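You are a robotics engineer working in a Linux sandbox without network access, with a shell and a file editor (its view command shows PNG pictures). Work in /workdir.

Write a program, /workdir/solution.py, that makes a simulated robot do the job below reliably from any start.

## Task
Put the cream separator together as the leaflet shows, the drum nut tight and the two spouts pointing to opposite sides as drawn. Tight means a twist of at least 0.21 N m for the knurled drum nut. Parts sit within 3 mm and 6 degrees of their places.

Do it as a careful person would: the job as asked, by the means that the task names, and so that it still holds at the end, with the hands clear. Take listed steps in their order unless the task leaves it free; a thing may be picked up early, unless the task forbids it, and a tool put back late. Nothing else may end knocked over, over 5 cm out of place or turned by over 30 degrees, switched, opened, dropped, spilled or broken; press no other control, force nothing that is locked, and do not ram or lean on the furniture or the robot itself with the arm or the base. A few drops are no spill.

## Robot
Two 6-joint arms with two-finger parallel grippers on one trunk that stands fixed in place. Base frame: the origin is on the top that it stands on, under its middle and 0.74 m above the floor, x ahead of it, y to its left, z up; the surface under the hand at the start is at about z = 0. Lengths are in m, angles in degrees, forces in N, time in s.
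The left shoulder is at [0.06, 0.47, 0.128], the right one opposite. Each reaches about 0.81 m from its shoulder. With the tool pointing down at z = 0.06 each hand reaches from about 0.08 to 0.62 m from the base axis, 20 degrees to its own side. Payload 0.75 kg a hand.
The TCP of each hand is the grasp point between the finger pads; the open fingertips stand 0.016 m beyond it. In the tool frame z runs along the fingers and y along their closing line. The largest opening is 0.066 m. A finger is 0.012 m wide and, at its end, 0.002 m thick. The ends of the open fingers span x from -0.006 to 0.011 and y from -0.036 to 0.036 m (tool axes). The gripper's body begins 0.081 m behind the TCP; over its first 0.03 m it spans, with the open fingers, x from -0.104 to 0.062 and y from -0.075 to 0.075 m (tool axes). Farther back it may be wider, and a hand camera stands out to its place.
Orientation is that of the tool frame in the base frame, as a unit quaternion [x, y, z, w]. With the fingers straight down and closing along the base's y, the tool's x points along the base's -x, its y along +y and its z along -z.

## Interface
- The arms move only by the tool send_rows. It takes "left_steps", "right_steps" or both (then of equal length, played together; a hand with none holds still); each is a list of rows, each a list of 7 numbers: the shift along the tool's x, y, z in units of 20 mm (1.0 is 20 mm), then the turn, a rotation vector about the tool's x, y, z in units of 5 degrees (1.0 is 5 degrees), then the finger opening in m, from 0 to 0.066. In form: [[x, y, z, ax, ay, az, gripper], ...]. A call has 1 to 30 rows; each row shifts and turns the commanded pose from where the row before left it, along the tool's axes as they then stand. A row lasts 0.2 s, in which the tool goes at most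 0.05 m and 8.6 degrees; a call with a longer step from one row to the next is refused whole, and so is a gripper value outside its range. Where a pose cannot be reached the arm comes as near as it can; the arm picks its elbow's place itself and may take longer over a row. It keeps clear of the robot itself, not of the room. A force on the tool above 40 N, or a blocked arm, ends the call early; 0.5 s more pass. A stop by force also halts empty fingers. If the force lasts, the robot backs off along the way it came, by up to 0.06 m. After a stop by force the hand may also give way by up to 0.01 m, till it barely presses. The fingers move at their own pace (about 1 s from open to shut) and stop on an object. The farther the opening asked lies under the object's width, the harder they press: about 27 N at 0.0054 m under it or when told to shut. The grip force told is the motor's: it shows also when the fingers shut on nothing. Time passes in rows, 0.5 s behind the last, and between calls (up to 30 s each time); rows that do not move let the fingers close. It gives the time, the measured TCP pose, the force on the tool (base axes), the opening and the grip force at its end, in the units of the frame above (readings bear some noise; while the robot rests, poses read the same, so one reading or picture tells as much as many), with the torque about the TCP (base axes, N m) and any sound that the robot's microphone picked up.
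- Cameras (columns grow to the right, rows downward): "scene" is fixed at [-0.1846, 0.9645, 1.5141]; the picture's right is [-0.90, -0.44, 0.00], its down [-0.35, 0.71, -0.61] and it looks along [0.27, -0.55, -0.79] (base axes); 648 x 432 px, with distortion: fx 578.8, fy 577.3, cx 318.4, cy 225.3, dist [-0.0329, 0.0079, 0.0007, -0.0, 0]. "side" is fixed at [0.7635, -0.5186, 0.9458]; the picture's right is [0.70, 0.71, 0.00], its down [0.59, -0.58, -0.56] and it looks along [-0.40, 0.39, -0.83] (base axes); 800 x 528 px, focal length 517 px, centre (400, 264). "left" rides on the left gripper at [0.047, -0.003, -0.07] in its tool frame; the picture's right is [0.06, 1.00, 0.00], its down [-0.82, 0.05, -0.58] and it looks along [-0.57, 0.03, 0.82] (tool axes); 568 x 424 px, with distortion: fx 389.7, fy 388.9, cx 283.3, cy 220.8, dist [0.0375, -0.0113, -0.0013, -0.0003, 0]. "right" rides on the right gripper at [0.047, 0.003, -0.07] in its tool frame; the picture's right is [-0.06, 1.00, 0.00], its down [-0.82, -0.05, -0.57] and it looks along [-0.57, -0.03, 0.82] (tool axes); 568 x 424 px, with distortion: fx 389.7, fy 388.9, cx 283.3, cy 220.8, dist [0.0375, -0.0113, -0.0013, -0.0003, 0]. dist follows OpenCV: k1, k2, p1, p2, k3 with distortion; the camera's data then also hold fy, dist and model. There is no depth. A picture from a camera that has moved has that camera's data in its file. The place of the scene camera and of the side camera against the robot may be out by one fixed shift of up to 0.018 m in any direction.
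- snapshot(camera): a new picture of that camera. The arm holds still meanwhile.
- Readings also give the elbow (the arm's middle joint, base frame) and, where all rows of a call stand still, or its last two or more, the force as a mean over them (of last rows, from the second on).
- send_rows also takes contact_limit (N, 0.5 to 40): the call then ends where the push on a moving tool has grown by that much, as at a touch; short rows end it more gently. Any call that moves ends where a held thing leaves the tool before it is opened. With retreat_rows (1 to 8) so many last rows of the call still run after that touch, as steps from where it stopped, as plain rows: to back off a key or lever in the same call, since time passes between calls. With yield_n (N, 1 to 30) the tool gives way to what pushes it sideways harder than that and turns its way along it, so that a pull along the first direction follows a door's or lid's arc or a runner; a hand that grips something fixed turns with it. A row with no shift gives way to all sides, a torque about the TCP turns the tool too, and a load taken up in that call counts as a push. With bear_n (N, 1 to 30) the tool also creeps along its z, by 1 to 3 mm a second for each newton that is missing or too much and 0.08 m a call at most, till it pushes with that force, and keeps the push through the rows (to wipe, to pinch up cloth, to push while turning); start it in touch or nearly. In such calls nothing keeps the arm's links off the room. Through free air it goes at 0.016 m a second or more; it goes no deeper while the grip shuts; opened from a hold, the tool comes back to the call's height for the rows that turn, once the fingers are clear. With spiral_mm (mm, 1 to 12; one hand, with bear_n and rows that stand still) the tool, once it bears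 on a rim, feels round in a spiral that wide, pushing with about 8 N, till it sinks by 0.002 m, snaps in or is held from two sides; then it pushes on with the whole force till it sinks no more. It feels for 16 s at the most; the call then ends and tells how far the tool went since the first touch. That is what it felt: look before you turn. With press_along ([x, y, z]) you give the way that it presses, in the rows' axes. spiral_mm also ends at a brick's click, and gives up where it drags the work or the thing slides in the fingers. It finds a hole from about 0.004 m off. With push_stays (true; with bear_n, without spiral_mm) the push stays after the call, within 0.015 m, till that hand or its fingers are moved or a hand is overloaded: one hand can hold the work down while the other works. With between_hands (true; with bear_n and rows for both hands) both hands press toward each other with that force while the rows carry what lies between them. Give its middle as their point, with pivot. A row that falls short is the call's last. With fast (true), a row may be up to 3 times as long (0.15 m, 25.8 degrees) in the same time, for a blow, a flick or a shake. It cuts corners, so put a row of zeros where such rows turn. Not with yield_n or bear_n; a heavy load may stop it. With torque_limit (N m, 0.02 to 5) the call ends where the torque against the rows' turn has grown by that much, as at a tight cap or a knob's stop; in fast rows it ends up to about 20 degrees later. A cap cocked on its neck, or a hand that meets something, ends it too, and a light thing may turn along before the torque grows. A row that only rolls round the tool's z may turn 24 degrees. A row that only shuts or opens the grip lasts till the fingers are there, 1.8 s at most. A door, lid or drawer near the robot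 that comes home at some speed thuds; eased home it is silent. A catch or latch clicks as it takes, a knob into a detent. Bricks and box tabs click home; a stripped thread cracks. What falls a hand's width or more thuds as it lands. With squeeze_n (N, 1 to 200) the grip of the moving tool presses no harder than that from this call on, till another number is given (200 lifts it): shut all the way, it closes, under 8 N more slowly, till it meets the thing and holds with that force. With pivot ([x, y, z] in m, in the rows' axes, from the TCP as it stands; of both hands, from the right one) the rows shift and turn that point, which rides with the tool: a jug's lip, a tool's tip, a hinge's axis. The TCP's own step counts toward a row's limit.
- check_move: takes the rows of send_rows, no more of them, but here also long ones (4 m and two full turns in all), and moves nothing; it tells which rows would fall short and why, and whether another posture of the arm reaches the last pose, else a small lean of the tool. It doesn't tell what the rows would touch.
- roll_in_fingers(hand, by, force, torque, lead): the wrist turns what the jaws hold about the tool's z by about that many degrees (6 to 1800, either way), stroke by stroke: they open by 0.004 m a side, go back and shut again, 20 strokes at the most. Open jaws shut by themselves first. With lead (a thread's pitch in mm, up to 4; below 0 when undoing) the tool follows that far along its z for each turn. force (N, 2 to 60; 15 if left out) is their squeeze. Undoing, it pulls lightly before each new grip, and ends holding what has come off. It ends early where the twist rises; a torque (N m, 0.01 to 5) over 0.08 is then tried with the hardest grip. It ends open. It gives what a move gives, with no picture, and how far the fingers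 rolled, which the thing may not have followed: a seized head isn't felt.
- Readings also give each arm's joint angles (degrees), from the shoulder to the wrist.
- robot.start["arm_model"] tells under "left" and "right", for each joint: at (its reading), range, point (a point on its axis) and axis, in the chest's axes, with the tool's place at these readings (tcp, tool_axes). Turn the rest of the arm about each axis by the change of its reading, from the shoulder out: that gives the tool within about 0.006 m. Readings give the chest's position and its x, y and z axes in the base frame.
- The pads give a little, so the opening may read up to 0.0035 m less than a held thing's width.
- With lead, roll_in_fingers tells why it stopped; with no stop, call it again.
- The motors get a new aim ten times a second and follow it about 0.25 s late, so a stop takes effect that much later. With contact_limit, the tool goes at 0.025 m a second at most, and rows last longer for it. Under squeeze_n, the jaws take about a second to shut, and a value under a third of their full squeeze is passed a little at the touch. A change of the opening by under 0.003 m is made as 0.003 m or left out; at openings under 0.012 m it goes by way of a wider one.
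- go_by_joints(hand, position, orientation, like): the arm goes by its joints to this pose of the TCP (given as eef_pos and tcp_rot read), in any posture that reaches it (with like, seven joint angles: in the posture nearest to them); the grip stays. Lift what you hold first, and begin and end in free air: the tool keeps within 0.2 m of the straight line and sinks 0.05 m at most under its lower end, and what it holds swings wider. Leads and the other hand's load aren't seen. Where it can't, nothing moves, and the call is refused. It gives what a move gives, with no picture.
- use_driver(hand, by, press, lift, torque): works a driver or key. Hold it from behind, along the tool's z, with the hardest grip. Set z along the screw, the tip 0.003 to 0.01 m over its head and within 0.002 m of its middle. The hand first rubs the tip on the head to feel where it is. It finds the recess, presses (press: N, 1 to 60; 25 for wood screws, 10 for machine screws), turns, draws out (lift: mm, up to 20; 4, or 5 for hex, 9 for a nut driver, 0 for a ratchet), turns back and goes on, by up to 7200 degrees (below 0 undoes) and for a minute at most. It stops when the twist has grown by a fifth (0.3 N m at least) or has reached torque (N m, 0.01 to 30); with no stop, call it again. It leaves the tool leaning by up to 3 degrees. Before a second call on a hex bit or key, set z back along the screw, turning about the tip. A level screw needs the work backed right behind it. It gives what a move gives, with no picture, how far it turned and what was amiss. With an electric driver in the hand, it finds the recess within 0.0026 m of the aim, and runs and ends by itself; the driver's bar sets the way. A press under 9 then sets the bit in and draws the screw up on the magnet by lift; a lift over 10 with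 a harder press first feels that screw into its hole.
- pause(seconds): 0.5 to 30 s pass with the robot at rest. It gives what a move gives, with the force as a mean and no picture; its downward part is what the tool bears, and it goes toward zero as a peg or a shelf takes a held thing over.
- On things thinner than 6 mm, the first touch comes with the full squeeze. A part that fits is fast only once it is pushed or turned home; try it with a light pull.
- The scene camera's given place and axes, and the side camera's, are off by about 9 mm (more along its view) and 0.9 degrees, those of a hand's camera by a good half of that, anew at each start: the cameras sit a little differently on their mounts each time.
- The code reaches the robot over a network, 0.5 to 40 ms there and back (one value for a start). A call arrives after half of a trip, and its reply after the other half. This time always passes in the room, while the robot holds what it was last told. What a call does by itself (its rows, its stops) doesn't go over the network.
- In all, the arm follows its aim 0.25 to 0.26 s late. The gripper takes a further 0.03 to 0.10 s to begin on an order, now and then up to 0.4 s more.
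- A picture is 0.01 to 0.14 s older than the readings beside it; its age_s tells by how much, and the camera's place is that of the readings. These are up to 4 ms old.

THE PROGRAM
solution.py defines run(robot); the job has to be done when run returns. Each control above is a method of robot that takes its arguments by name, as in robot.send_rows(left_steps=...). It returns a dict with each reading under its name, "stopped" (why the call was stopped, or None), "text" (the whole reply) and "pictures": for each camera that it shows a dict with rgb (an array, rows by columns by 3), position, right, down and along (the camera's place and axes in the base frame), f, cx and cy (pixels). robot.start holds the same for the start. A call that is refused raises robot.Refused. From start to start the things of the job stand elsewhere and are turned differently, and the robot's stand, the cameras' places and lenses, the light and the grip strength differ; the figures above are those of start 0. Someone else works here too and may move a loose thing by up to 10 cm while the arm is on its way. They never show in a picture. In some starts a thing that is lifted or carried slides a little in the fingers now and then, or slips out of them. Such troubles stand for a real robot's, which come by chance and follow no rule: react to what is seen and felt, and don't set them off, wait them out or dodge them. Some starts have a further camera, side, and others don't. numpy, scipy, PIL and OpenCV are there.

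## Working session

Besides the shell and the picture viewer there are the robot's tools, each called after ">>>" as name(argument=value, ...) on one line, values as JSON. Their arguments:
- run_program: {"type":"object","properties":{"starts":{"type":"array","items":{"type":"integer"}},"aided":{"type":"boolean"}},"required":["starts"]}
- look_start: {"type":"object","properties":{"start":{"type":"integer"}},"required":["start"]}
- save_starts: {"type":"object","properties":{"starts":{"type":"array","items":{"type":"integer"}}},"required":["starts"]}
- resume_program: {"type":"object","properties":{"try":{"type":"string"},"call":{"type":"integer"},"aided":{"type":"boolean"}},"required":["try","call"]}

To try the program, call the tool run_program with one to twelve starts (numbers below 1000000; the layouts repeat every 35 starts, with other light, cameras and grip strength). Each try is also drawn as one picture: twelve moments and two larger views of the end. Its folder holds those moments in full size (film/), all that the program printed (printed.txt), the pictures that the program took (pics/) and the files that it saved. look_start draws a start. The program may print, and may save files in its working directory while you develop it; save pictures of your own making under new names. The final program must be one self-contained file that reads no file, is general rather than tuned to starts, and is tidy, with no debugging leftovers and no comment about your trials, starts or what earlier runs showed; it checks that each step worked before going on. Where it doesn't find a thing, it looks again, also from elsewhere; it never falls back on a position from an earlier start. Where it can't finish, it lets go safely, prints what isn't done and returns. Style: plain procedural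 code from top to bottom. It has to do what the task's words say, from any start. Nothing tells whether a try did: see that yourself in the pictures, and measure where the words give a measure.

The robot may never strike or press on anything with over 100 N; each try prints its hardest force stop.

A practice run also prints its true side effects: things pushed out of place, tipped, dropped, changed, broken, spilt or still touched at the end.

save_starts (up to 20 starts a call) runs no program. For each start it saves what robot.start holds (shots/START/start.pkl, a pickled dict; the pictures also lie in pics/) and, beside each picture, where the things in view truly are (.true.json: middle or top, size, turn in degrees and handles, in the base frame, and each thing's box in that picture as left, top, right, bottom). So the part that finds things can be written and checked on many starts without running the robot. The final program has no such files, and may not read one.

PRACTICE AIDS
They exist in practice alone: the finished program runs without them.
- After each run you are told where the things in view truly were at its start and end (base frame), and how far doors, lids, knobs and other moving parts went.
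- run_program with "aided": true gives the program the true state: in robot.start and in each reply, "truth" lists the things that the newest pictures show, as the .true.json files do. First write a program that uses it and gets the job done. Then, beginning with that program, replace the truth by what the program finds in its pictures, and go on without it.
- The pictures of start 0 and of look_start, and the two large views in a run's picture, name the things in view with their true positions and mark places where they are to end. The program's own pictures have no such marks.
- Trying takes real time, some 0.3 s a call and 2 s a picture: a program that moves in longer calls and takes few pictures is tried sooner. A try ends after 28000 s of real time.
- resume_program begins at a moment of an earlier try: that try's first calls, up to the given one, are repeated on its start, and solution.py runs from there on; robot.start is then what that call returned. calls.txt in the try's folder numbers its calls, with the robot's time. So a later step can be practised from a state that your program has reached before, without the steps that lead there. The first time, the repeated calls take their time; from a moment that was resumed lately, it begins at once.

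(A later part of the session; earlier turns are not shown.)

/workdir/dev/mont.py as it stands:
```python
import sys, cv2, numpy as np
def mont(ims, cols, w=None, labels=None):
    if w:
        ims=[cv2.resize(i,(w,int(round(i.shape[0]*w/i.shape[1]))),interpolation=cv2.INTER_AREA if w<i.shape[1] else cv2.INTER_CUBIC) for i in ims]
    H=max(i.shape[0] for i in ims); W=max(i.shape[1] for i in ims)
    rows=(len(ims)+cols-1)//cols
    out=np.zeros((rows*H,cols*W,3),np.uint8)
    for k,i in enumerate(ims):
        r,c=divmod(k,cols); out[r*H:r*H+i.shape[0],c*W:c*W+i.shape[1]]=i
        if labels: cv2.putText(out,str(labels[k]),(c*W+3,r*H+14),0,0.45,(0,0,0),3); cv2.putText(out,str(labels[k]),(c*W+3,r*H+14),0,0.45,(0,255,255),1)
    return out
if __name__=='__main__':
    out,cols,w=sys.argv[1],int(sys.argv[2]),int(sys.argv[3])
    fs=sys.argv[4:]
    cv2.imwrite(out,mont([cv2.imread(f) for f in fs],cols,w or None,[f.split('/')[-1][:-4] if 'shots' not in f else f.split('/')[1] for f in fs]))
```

>>> run_program(starts=[0,13,16,30])

```text
start 0: the program ran to its end; ended at 167 s after 87 calls; force stops 0; side effects: none; picture: runs/017_start0/film.png
truly, at the start (base frame, m): drum bottom middle [0.163, -0.176, 0.05], turned 3.0 degrees; drum seal middle [0.247, 0.019, 0.018], turned -97.0 degrees; milk distributor middle [0.261, -0.11, 0.027], turned -168.0 degrees; cone disc middle [0.377, 0.397, 0.028], turned -100.0 degrees; cone disc middle [0.363, 0.318, 0.028], turned -100.0 degrees; cone disc middle [0.35, 0.239, 0.028], turned -100.0 degrees; cone disc middle [0.456, 0.383, 0.028], turned -100.0 degrees; cone disc middle [0.442, 0.304, 0.028], turned -100.0 degrees; cone disc middle [0.428, 0.225, 0.028], turned -100.0 degrees; cone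 disc middle [0.535, 0.369, 0.028], turned -100.0 degrees; cone disc middle [0.521, 0.29, 0.028], turned -100.0 degrees; brass top disc middle [0.507, 0.212, 0.032], turned -100.0 degrees; drum hood middle [0.349, 0.114, 0.031], turned 168.0 degrees; skim milk spout middle [0.407, -0.233, 0.034], turned -95.0 degrees; cream spout middle [0.265, -0.467, 0.027], turned -88.0 degrees; float chamber middle [0.078, -0.301, 0.019], turned 57.0 degrees
truly, at the end (base frame, m): drum bottom middle [0.41, -0.02, 0.117], turned -1.0 degrees; drum seal middle [0.246, 0.019, 0.018], turned -92.0 degrees; milk distributor middle [0.261, -0.11, 0.027], turned -168.0 degrees; cone disc middle [0.377, 0.397, 0.028], turned -100.0 degrees; cone disc middle [0.363, 0.318, 0.028], turned -100.0 degrees; cone disc middle [0.35, 0.239, 0.028], turned -100.0 degrees; cone disc middle [0.456, 0.383, 0.028], turned -100.0 degrees; cone disc middle [0.442, 0.304, 0.028], turned -100.0 degrees; cone disc middle [0.428, 0.225, 0.028], turned -100.0 degrees; cone disc middle [0.535, 0.369, 0.028], turned -100.0 degrees; cone disc middle [0.521, 0.29, 0.028], turned -100.0 degrees; brass top disc middle [0.507, 0.212, 0.032], turned -100.0 degrees; drum hood middle [0.349, 0.114, 0.031], turned 168.0 degrees; skim milk spout middle [0.407, -0.233, 0.034], turned -95.0 degrees; cream spout middle [0.265, -0.467, 0.027], turned -88.0 degrees; float chamber middle [0.078, -0.301, 0.019], turned 57.0 degrees
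Traceback (most recent call last):
  File "solution.py", line 1811, in run
    try: globals().get('experiment', _run)(robot)
         ~~~~~~~~~~~~~~~~~~~~~~~~~~~~~~~~~^^^^^^^
  File "solution.py", line 1690, in run
    do_step(w, STEPS[len(w.stack)])
    ~~~~~~~^^^^^^^^^^^^^^^^^^^^^^^^
  File "solution.py", line 1737, in g
    r = f(*a, **k)
  File "solution.py", line 1666, in do_step
    raise Mishap(f"the {step.name} does not sit in its place")
<run_path>.Mishap: the seal does not sit in its place

calls 87 t 167.1 cpu 26 steps 1

start 13: the program ran to its end; ended at 166 s after 84 calls; force stops 0; side effects: none; picture: runs/017_start13/film.png
truly, at the start (base frame, m): drum bottom middle [0.142, -0.115, 0.05], turned -118.0 degrees; drum seal middle [0.272, -0.142, 0.018], turned -97.0 degrees; milk distributor middle [0.125, 0.076, 0.027], turned -47.0 degrees; cone disc middle [0.383, 0.335, 0.028], turned -97.0 degrees; cone disc middle [0.374, 0.255, 0.028], turned -97.0 degrees; cone disc middle [0.364, 0.176, 0.028], turned -97.0 degrees; cone disc middle [0.463, 0.325, 0.028], turned -97.0 degrees; cone disc middle [0.453, 0.246, 0.028], turned -97.0 degrees; cone disc middle [0.443, 0.166, 0.028], turned -97.0 degrees; cone disc middle [0.542, 0.315, 0.028], turned -97.0 degrees; cone disc middle [0.532, 0.236, 0.028], turned -97.0 degrees; brass top disc middle [0.523, 0.157, 0.032], turned -97.0 degrees; drum hood middle [0.425, 0.054, 0.031], turned -74.0 degrees; skim milk spout middle [0.265, -0.275, 0.034], turned 165.0 degrees; cream spout middle [0.43, -0.321, 0.027], turned -88.0 degrees; float chamber middle [0.259, -0.425, 0.019], turned -16.0 degrees
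truly, at the end (base frame, m): drum bottom middle [0.41, -0.07, 0.117], turned 178.0 degrees; drum seal middle [0.273, -0.142, 0.018], turned -93.0 degrees; milk distributor middle [0.125, 0.076, 0.027], turned -47.0 degrees; cone disc middle [0.383, 0.335, 0.028], turned -97.0 degrees; cone disc middle [0.374, 0.255, 0.028], turned -97.0 degrees; cone disc middle [0.364, 0.176, 0.028], turned -97.0 degrees; cone disc middle [0.463, 0.325, 0.028], turned -97.0 degrees; cone disc middle [0.453, 0.246, 0.028], turned -97.0 degrees; cone disc middle [0.443, 0.166, 0.028], turned -97.0 degrees; cone disc middle [0.542, 0.315, 0.028], turned -97.0 degrees; cone disc middle [0.532, 0.236, 0.028], turned -97.0 degrees; brass top disc middle [0.523, 0.157, 0.032], turned -97.0 degrees; drum hood middle [0.425, 0.054, 0.031], turned -74.0 degrees; skim milk spout middle [0.265, -0.275, 0.034], turned 165.0 degrees; cream spout middle [0.43, -0.321, 0.027], turned -88.0 degrees; float chamber middle [0.259, -0.425, 0.019], turned -16.0 degrees
Traceback (most recent call last):
  File "solution.py", line 1811, in run
    try: globals().get('experiment', _run)(robot)
         ~~~~~~~~~~~~~~~~~~~~~~~~~~~~~~~~~^^^^^^^
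  File "solution.py", line 1690, in run
    do_step(w, STEPS[len(w.stack)])
    ~~~~~~~^^^^^^^^^^^^^^^^^^^^^^^^
  File "solution.py", line 1737, in g
    r = f(*a, **k)
  File "solution.py", line 1666, in do_step
    raise Mishap(f"the {step.name} does not sit in its place")
<run_path>.Mishap: the seal does not sit in its place

calls 84 t 166.5 cpu 28 steps 1

start 16: the program ran to its end; ended at 258 s after 120 calls; force stops 0; side effects: wj float is still touched; wj tap is still touched; picture: runs/017_start16/film.png
truly, at the start (base frame, m): drum bottom middle [0.116, -0.029, 0.05], turned -82.0 degrees; drum seal middle [0.232, -0.055, 0.018], turned -63.0 degrees; milk distributor middle [0.262, 0.326, 0.027], turned 96.0 degrees; cone disc middle [0.382, 0.342, 0.028], turned -102.0 degrees; cone disc middle [0.365, 0.264, 0.028], turned -102.0 degrees; cone disc middle [0.349, 0.185, 0.028], turned -102.0 degrees; cone disc middle [0.46, 0.325, 0.028], turned -102.0 degrees; cone disc middle [0.444, 0.247, 0.028], turned -102.0 degrees; cone disc middle [0.427, 0.169, 0.028], turned -102.0 degrees; cone disc middle [0.539, 0.308, 0.028], turned -102.0 degrees; cone disc middle [0.522, 0.23, 0.028], turned -102.0 degrees; brass top disc middle [0.505, 0.152, 0.032], turned -102.0 degrees; drum hood middle [0.201, 0.086, 0.031], turned -158.0 degrees; skim milk spout middle [0.235, -0.27, 0.034], turned -112.0 degrees; cream spout middle [0.426, -0.229, 0.027], turned -105.0 degrees; float chamber middle [0.237, -0.509, 0.019], turned -2.0 degrees
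truly, at the end (base frame, m): drum bottom middle [0.116, -0.029, 0.05], turned -82.0 degrees; drum seal middle [0.232, -0.055, 0.018], turned -63.0 degrees; milk distributor middle [0.262, 0.326, 0.027], turned 96.0 degrees; cone disc middle [0.382, 0.342, 0.028], turned -102.0 degrees; cone disc middle [0.365, 0.264, 0.028], turned -102.0 degrees; cone disc middle [0.349, 0.185, 0.028], turned -102.0 degrees; cone disc middle [0.46, 0.325, 0.028], turned -102.0 degrees; cone disc middle [0.444, 0.247, 0.028], turned -102.0 degrees; cone disc middle [0.427, 0.169, 0.028], turned -102.0 degrees; cone disc middle [0.539, 0.308, 0.028], turned -102.0 degrees; cone disc middle [0.522, 0.23, 0.028], turned -102.0 degrees; brass top disc middle [0.505, 0.152, 0.032], turned -102.0 degrees; drum hood middle [0.201, 0.086, 0.031], turned -158.0 degrees; skim milk spout middle [0.411, -0.036, 0.099], turned 88.0 degrees; cream spout middle [0.41, -0.1, 0.152], turned -92.0 degrees; float chamber middle [0.411, -0.067, 0.19], turned 96.0 degrees
)(robot)
         ~~~~~~~~~~~~~~~~~~~~~~~~~~~~~~~~~^^^^^^^
  File "solution.py", line 1802, in experiment
    for step in STEPS[_CFG['only'][0] + len(w.stack):_CFG['only'][1]]: do_step(w, step)
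                                                                       ~~~~~~~^^^^^^^^^
  File "solution.py", line 1737, in g
    r = f(*a, **k)
  File "solution.py", line 1652, in do_step
    while not (w.working.held or pick_up(w, step)):
                                 ~~~~~~~^^^^^^^^^
  File "solution.py", line 1737, in g
    r = f(*a, **k)
  File "solution.py", line 1478, in pick_up
    raise Mishap(f"the fingers did not get the {step.name}")
<run_path>.Mishap: the fingers did not get the float

calls 120 t 257.6 cpu 35 steps 3

start 30: the program ran to its end; ended at 152 s after 73 calls; force stops 0; side effects: none; picture: runs/017_start30/film.png
truly, at the start (base frame, m): drum bottom middle [0.452, 0.123, 0.05], turned -97.0 degrees; drum seal middle [0.34, 0.032, 0.018], turned -62.0 degrees; milk distributor middle [0.149, 0.016, 0.027], turned 175.0 degrees; cone disc middle [0.289, 0.38, 0.028], turned -89.0 degrees; cone disc middle [0.29, 0.3, 0.028], turned -89.0 degrees; cone disc middle [0.291, 0.22, 0.028], turned -89.0 degrees; cone disc middle [0.369, 0.381, 0.028], turned -89.0 degrees; cone disc middle [0.37, 0.301, 0.028], turned -89.0 degrees; cone disc middle [0.371, 0.221, 0.028], turned -89.0 degrees; cone disc middle [0.449, 0.382, 0.028], turned -89.0 degrees; cone disc middle [0.45, 0.302, 0.028], turned -89.0 degrees; brass top disc middle [0.451, 0.222, 0.032], turned -89.0 degrees; drum hood middle [0.509, -0.007, 0.031], turned 86.0 degrees; skim milk spout middle [0.215, -0.313, 0.034], turned -35.0 degrees; cream spout middle [0.395, -0.226, 0.027], turned -93.0 degrees; float chamber middle [0.228, -0.56, 0.019], turned 179.0 degrees
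truly, at the end (base frame, m): drum bottom middle [0.452, 0.123, 0.05], turned -97.0 degrees; drum seal middle [0.34, 0.032, 0.018], turned -62.0 degrees; milk distributor middle [0.149, 0.016, 0.027], turned 175.0 degrees; cone disc middle [0.289, 0.38, 0.028], turned -89.0 degrees; cone disc middle [0.29, 0.3, 0.028], turned -89.0 degrees; cone disc middle [0.291, 0.22, 0.028], turned -89.0 degrees; cone disc middle [0.369, 0.381, 0.028], turned -89.0 degrees; cone disc middle [0.37, 0.301, 0.028], turned -89.0 degrees; cone disc middle [0.371, 0.221, 0.028], turned -89.0 degrees; cone disc middle [0.449, 0.382, 0.028], turned -89.0 degrees; cone disc middle [0.45, 0.302, 0.028], turned -89.0 degrees; brass top disc middle [0.451, 0.222, 0.032], turned -89.0 degrees; drum hood middle [0.509, -0.007, 0.031], turned 86.0 degrees; skim milk spout middle [0.41, -0.038, 0.099], turned 88.0 degrees; cream spout middle [0.329, -0.291, 0.027], turned -94.0 degrees; float chamber middle [0.228, -0.56, 0.019], turned 179.0 degrees
t)
         ~~~~~~~~~~~~~~~~~~~~~~~~~~~~~~~~~^^^^^^^
  File "solution.py", line 1802, in experiment
    for step in STEPS[_CFG['only'][0] + len(w.stack):_CFG['only'][1]]: do_step(w, step)
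                                                                       ~~~~~~~^^^^^^^^^
  File "solution.py", line 1737, in g
    r = f(*a, **k)
  File "solution.py", line 1652, in do_step
    while not (w.working.held or pick_up(w, step)):
                                 ~~~~~~~^^^^^^^^^
  File "solution.py", line 1737, in g
    r = f(*a, **k)
  File "solution.py", line 1478, in pick_up
    raise Mishap(f"the fingers did not get the {step.name}")
<run_path>.Mishap: the fingers did not get the cream spout

calls 73 t 151.8 cpu 27 steps 1
```

```bash
cd /workdir; for d in runs/017_start{0,13}; do echo == $d; grep -vE ' view |CHECKP|^ |SURVEY' $d/notes.txt | cut -c1-200 | tail -70; done
```

```text
== runs/017_start0
41 84   yaw base True 0.0 -> -0.73
41 84   yaw skim spout True 0.0 -> -95.89
41 84   yaw seal True 0.0 -> -7.16
41 84   yaw cream spout True 0.0 -> -88.17
41 84 PLAN bottom [ 160. -174.    0.] ('right', 'tilt', 21, 'pick', 75, 'place', 52, 'cost', 1.4) cpu 0.26
47 98   settle 0 first [ 0.89 -0.48 -0.46] end [ 0.89 -0.48 -0.46] [-0.15  0.24  0.07]
48 99   fingers (0.0, 200) width 13.0 force 27.4
51 104   held right q 0.79 share 0.88 change [ 0.25  0.16 -0.41] [-0.32 -0.06  0.18] fit-hold [-1.35  1.01  0.42] lean [-0.15 -0.14] w 13.0
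53 108   held left q 0.71 share 1.00 change [ 0.13  0.36 -0.07] [-0.27 -0.06  0.07] fit-hold [0.35 1.26 0.85] lean [-0.05 -0.31] w 13.0
53 108   yaw bottom True -23.42 -> -20.52
60 125   settle 5 first [-0.9   0.6  -0.22] end [-0.69  0.55  1.04] [0.03 0.13 0.21]
61 127   state lower [16.   8.5] [ 0.53 -0.16 10.23] yaw -0.45 lean [-0.24  0.19] F [1.7, 1.0, 1.0] M [-0.14, 0.14, 0.0] w 13.0
62 128   state lower [8.5 2. ] [0.33 0.45 2.97] yaw -0.22 lean [-0.35 -0.04] F [2.3, 1.6, 2.7] M [-0.25, -0.04, 0.03] w 13.0
63 129   state lower [ 2.  -1.5] [0.25 0.41 0.48] yaw -0.35 lean [-0.28 -0.13] F [2.6, 0.5, 5.8] M [-0.25, 0.11, 0.05] w 13.0
64 130   fingers (28,) width 28.0 force 0.0
67 134 SEAT bottom True 67 [-0.25 -0.12 67.08] free [-0.26 -0.13 67.1 ] lean [-0.04 -0.08]
67 134 PLAN seal [247.  21.  16.] ('right', 'tilt', 21, 'pick', 83, 'place', 52, 'cost', 2.8) cpu 0.19
71 140   settle 0 first [-0.06 -0.29 -0.23] end [-0.06 -0.29 -0.23] [-0.08  0.01 -0.12]
72 141   fingers (56.5, 200) width 54.5 force 0.8
75 146   held right q 0.00 share 0.00 change [0. 0. 0.] [0. 0. 0.] fit-hold [0. 0. 0.] lean [-0.08 -0.1 ] w 55.7
81 161   settle 5 first [-0.06  0.6   1.34] end [-1.22  1.03  0.26] [ 0.34  0.29 -0.11]
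82 162   state lower [6.5 6. ] [-1.02  1.3   6.46] yaw -37.96 lean [ 0.26 -0.38] F [1.0, 0.3, 3.4] M [-0.15, 0.14, 0.01] w 55.7
83 163   state lower [6 4] [-1.16  0.16  2.84] yaw -37.99 lean [ 0.18 -0.16] F [1.1, 1.4, 2.8] M [-0.16, 0.23, 0.02] w 55.7
84 164   fingers (66.0,) width 65.8 force 0.6
87 167 SEAT seal False 88 [-0.24 -0.23 88.  ] free None
87 167 MISHAP the seal does not sit in its place
87 167 Traceback (most recent call last):
<run_path>.Mishap: the seal does not sit in its place

== runs/017_start13
43 89   yaw base True 0.0 -> -0.75
43 89   yaw seal True 0.0 -> 172.16
43 89   yaw cream spout True 0.0 -> -88.75
43 89   yaw skim spout True 0.0 -> 164.34
43 89 PLAN bottom [ 139. -115.    0.] ('right', 'tilt', 7, 'pick', 75, 'place', 49, 'cost', 0.6) cpu 0.3
49 102   settle 0 first [ 0.49 -0.68 -0.51] end [ 0.49 -0.68 -0.51] [ 0.04 -0.09 -0.14]
50 103   fingers (0.0, 200) width 13.0 force 25.0
53 108   held right q 0.84 share 0.67 change [-1.72 -0.63 -1.42] [-0.02 -0.59 -0.05] fit-hold [-1.08  0.28 -0.2 ] lean [-0.49 -0.23] w 13.0
55 114   held left q 0.56 share 1.00 change [ 0.15  0.47 -0.07] [-0.69 -0.12  0.13] fit-hold [ 0.45 -2.23  1.81] lean [-0.03 -0.77] w 13.0
55 114   yaw bottom True -26.3 -> -53.09
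62 134   settle 5 first [-0.49  0.44  4.05] end [ 0.04 -0.98 -1.93] [-0.08  0.22  0.18]
63 135   state lower [16.   8.5] [ 0.07 -0.34  8.11] yaw -90.76 lean [0.09 0.05] F [2.3, 1.2, 2.5] M [-0.13, 0.14, -0.04] w 13.0
64 136   state lower [8.5 2. ] [ 0.19 -0.38  0.44] yaw -90.77 lean [-0.03  0.1 ] F [0.8, 2.0, 5.4] M [-0.1, 0.14, 0.0] w 13.0
65 138   state lower [ 2.  -1.5] [ 0.34 -0.33  0.41] yaw -90.77 lean [-0.05  0.07] F [1.8, 2.4, 12.3] M [-0.22, 0.3, 0.01] w 13.0
66 139   fingers (28,) width 28.2 force 0.0
69 143 SEAT bottom True 67 [-0.37 -0.12 67.44] free [-0.37 -0.12 67.55] lean [-0.19 -0.21]
69 143 PLAN seal [ 269. -143.   16.] ('right', 'tilt', 7, 'pick', 82, 'place', 49, 'cost', 1.9) cpu 0.21
73 150   settle 0 first [-0.15 -1.14  0.94] end [-0.15 -1.14  0.94] [ 0.    0.19 -0.21]
74 150   fingers (56.5, 200) width 56.1 force 0.2
77 156   held right q 0.00 share 0.00 change [0. 0. 0.] [0. 0. 0.] fit-hold [0. 0. 0.] lean [-0.07 -0.02] w 56.1
78 160   settle 0 first [ 0.43 -0.24 -1.32] end [ 0.43 -0.24 -1.32] [ 0.08  0.28 -0.24]
79 161   state lower [6.5 6. ] [-0.19 -0.09  3.4 ] yaw 138.75 lean [0.4  0.12] F [-5.2, -5.6, -1.5] M [0.17, -0.08, 0.03] w 56.1
80 163   state lower [6 4] [-0.32  0.22  3.23] yaw 138.76 lean [0.4 0.1] F [0.4, 0.4, 2.7] M [-0.09, 0.16, -0.03] w 56.1
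81 164   fingers (66.0,) width 66.0 force 0.1
84 166 SEAT seal False 88 [-0.41 -0.12 88.  ] free None
84 166 MISHAP the seal does not sit in its place
84 166 Traceback (most recent call last):
<run_path>.Mishap: the seal does not sit in its place
```

```bash
cd /workdir; for d in runs/017_start{16,30}; do echo == $d; grep -vE ' view |CHECKP|^ |SURVEY' $d/notes.txt | cut -c1-200 | tail -70; done; ls runs/017_start16/ov | tail -14 | tr '\n' ' '; ls runs/017_start30/ov | tail -8 | tr '\n' ' '
```

```text
== runs/017_start16
45 92   yaw base True 0.0 -> -0.54
45 92   yaw cream spout True 0.0 -> -104.6
45 92   yaw skim spout True 0.0 -> -112.67
45 92   yaw seal True 0.0 -> -153.88
45 92 PLAN skim spout [ 247. -244.    0.] ('right', 'tilt', 0, 'pick', 136, 'place', -22, 'cost', 1.2) cpu 0.23
52 110   settle 1 first [-0.88 -0.79 -1.03] end [ 1.16 -0.46  0.56] [0.16 0.17 0.02]
53 112   fingers (0.0, 200) width 6.7 force 33.1
56 120   held right q 0.66 share 0.21 change [-1.13  0.62 -1.4 ] [-0.99 -0.44  0.54] fit-hold [-0.42 -0.11  0.92] lean [-1.02 -0.56] w 6.7
62 133   settle 5 first [-1.61  1.63 -1.12] end [-1.42  0.41 -1.56] [-0.05 -0.03  0.34]
63 135   state lower [10.   2.5] [-0.27  1.17  0.6 ] yaw 89.39 lean [-0.28  0.2 ] F [1.8, 0.3, 2.8] M [-0.21, 0.1, 0.0] w 6.7
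64 136   state lower [ 2.5 -1.5] [ 0.59  1.07 -0.71] yaw 89.35 lean [-0.38  0.11] F [3.8, 4.3, 13.4] M [-0.32, 0.31, -0.03] w 6.7
65 138   fingers (15.6,) width 15.5 force 0.0
68 141 SEAT skim spout True 65 [-0.12  1.2  65.57] free [-0.09  1.18 65.47] lean [-0.03  0.01]
68 141 PLAN cream spout [ 434. -203.    0.] ('right', 'tilt', 7, 'pick', 14, 'place', 28, 'cost', 0.5) cpu 0.32
73 150   settle 1 first [-0.74 -1.08 -0.38] end [-0.81 -0.99  0.61] [-0.09  0.49 -0.09]
74 152   fingers (0.0, 200) width 5.6 force 32.7
77 156   held right q 0.61 share 0.22 change [-1.87  1.23 -1.63] [-1.98  0.28  1.64] fit-hold [ 0.29 -0.23 -0.24] lean [ 1.33 -1.69] w 5.6
79 159   held right q 0.59 share 0.22 change [-0.05 -0.16  0.09] [ 0.02 -0.03  0.03] fit-hold [0.19 0.4  0.37] lean [-0.24  0.27] w 5.6
85 172   settle 5 first [ 1.91 -0.33  0.73] end [-0.52 -0.97 -0.3 ] [0.08 0.19 0.22]
86 174   state lower [10.   2.5] [0.01 0.13 4.25] yaw -90.37 lean [ 0.04 -0.21] F [8.0, 8.9, 1.7] M [-0.13, 0.18, 0.04] w 5.6
87 175   state lower [ 2.5 -1.5] [-0.48 -0.14  0.06] yaw -90.32 lean [-0.02 -0.26] F [8.6, 9.8, 3.9] M [-0.1, 0.15, 0.0] w 5.6
88 176   fingers (15.6,) width 15.5 force 0.1
91 179 SEAT cream spout True 125 [ -0.43   1.32 125.81] free [ -0.41   1.33 125.79] lean [-0.12 -0.04]
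91 179 PLAN chamber [ 234. -513.    0.] ('right', 'tilt', 7, 'pick', 0, 'place', 98, 'cost', 0.9) cpu 0.47
96 190   settle 1 first [-1.25 -0.95 -0.77] end [ 0.59  0.34 -0.1 ] [ 0.    0.05 -0.  ]
97 191   fingers (0.0, 200) width 3.3 force 33.0
100 198   held right q 0.60 share 0.37 change [-0.96  0.83 -0.08] [ 0.15 -0.09 -0.7 ] fit-hold [-0.18 -0.1   0.02] lean [-0.4  -0.08] w 3.3
106 211   settle 5 first [-0.53 -0.83  4.75] end [ 1.12 -0.26  2.29] [ 0.18 -0.09 -0.3 ]
107 213   state lower [10.   2.5] [0.66 0.6  4.68] yaw 97.99 lean [-0.04 -0.2 ] F [8.4, 9.5, 4.6] M [-0.12, 0.21, 0.02] w 3.3
108 214   state lower [ 2.5 -1.5] [0.54 0.22 3.67] yaw 98.23 lean [-0.07 -0.19] F [6.6, 6.2, 3.0] M [-0.07, 0.11, 0.0] w 3.3
109 232   state spiral True [2.14 2.48 1.1 ] yaw 98.08 lean [-1.77 -2.22] F [1.6, 0.2, 17.0] M [-0.34, 0.33, -0.01] w 3.3
110 234   fingers (12.2,) width 12.2 force 0.1
114 238 SEAT chamber True 171 [  1.2    2.27 170.93] free [  1.17   2.24 170.98] lean [ 0.4  -0.15]
114 238 PLAN float [ 636. -354.    0.] ('right', 'tilt', 42, 'pick', 0, 'place', 48, 'cost', 21.4) cpu 0.49
119 252   settle 1 first [-0.64  1.17 -0.07] end [ 0.22 -0.31  0.69] [ 0.42 -0.01 -0.06]
120 258   fingers (0.0, 15) width 26.3 force 12.7
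120 258 MISHAP the fingers did not get the float
120 258 Traceback (most recent call last):
<run_path>.Mishap: the fingers did not get the float

== runs/017_start30
45 93   yaw base True 0.0 -> -0.42
45 93   yaw seal True 0.0 -> -152.82
45 93   yaw cream spout True 0.0 -> -93.42
45 93   yaw skim spout True 0.0 -> -33.99
45 93 PLAN skim spout [ 187. -293.    0.] ('right', 'tilt', 0, 'pick', -15, 'place', 109, 'cost', 0.9) cpu 0.24
52 112   settle 1 first [-1.65 -0.79 -0.54] end [-0.1  -0.42 -0.51] [-0.1  0.3 -0. ]
53 113   fingers (0.0, 200) width 6.6 force 33.3
56 120   held right q 0.58 share 0.21 change [-2.56 -0.98 -1.41] [ 1.35 -0.66 -1.49] fit-hold [0.19 0.03 0.22] lean [-1.32 -1.05] w 6.6
62 134   settle 5 first [-1.08  0.97 -1.21] end [ 0.1  -0.1   0.46] [ 0.   -0.04 -0.08]
63 136   state lower [10.   2.5] [-0.7   0.29  3.05] yaw 89.49 lean [-0.01  0.04] F [1.4, 1.7, 3.2] M [-0.15, 0.18, 0.01] w 6.6
64 137   state lower [ 2.5 -1.5] [-0.68 -0.07  0.02] yaw 89.54 lean [-0.02  0.19] F [3.1, 2.7, 10.2] M [-0.16, 0.27, 0.01] w 6.6
65 139   fingers (15.6,) width 15.6 force 0.1
68 142 SEAT skim spout True 65 [-0.77 -0.02 65.45] free [-0.8   0.09 65.14] lean [-0.01 -0.21]
68 142 PLAN cream spout [ 396. -194.    0.] ('right', 'tilt', 7, 'pick', 26, 'place', 29, 'cost', 0.5) cpu 0.31
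72 151   settle 0 first [ 1.   -0.25  0.35] end [ 1.   -0.25  0.35] [ 0.04 -0.07  0.08]
73 152   fingers (0.0, 200) width 0.0 force 25.3
73 152 MISHAP the fingers did not get the cream spout
73 152 Traceback (most recent call last):
<run_path>.Mishap: the fingers did not get the cream spout

0043.jpg 0045.jpg 0047.jpg 0049.jpg 0056.jpg 0068.jpg 0070.jpg 0077.jpg 0079.jpg 0091.jpg 0093.jpg 0100.jpg 0114.jpg 0116.jpg 0040.jpg 0042.jpg 0045.jpg 0047.jpg 0049.jpg 0056.jpg 0068.jpg 0070.jpg 
```

```bash
cd /workdir && python dev/mont.py dev/v/m.png 3 660 runs/017_start16/ov/{0056,0068,0077,0091,0100,0114,0116}.jpg runs/017_start30/ov/0070.jpg runs/017_start0/ov/0075.jpg; grep -E " view (11[46]|70|91|68) " runs/017_start16/notes.txt runs/017_start30/notes.txt | cut -c1-330; grep SURVEY runs/017_start16/notes.txt
```

```text
runs/017_start16/notes.txt:68 141   view 68 right play [ 0.01 -0.    0.01  0.    0.02  0.01] base:0.97[ 0.2 -0.1 -0.5] tap:0.81 holder:0.93 float:0.91 missed []
runs/017_start16/notes.txt:70 144   view 70 right play [-0.02  0.01  0.01 -0.02  0.    0.  ] cream spout:0.94 nut:0.98 missed []
runs/017_start16/notes.txt:91 179   view 91 right play [-0.  0.  0. -0. -0.  0.] base:0.60[-0.5 -0.2 -0.5] nut:0.86 skim spout:0.97[-0.  0.  0.] missed []
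runs/017_start16/notes.txt:114 238   view 114 right play [-0.02 -0.04 -0.02  0.03  0.02  0.02] top disc:0.97 disc:0.91 disc:0.94 seal:0.95 missed []
runs/017_start16/notes.txt:116 245   view 116 right play [-0.03  0.   -0.02 -0.01 -0.01  0.01] tap:0.72 float:0.96 missed []
runs/017_start30/notes.txt:68 142   view 68 right play [-0.    0.   -0.    0.02 -0.01  0.04] base:0.98[-0.  -0.  -0.2] hood:0.98 nut:0.97 bottom:0.99 top disc:0.99 disc:0.82 disc:0.82 disc:0.87 disc:0.84 disc:0.89 missed []
runs/017_start30/notes.txt:70 147   view 70 right play [0.   0.01 0.02 0.01 0.02 0.  ] base:0.94[-0.1 -0.3 -0. ] float:0.92 cream spout:0.96 skim spout:0.94[ 0.3  0.2 -0.1] missed []
45 92 SURVEY 18 missing [] base [411. -75.] h0.5 yaw -1|cream spout [ 434. -203.] h3.2 yaw -105|nut [ 529. -142.] h4.0|tap [ 582. -354.] h1.5|bowl [ 551. -508.] h2.8|holder [ 560. -302.] h1.8|skim spout [ 247. -244.] h1.6 yaw -113|top disc [509. 147.] h1.7|disc [431. 165.] h1.8|disc [352. 182.] h1.9|disc [449. 243.] h2.5|disc [527. 226.] h1.8|disc [370. 261.] h1.8|disc [545. 304.] h1.8|disc [388. 339.] h3.4|distributor [267. 324.] h2.4|chamber [ 234. -513.] h1.6|hood [203.  83.] h2.1|disc [466. 322.] h2.6|bottom [117. -31.] h2.5|float [ 636. -354.] h1.5|seal [233. -59.] h1.3 yaw -154 leaflet [602. -78.] 0
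```

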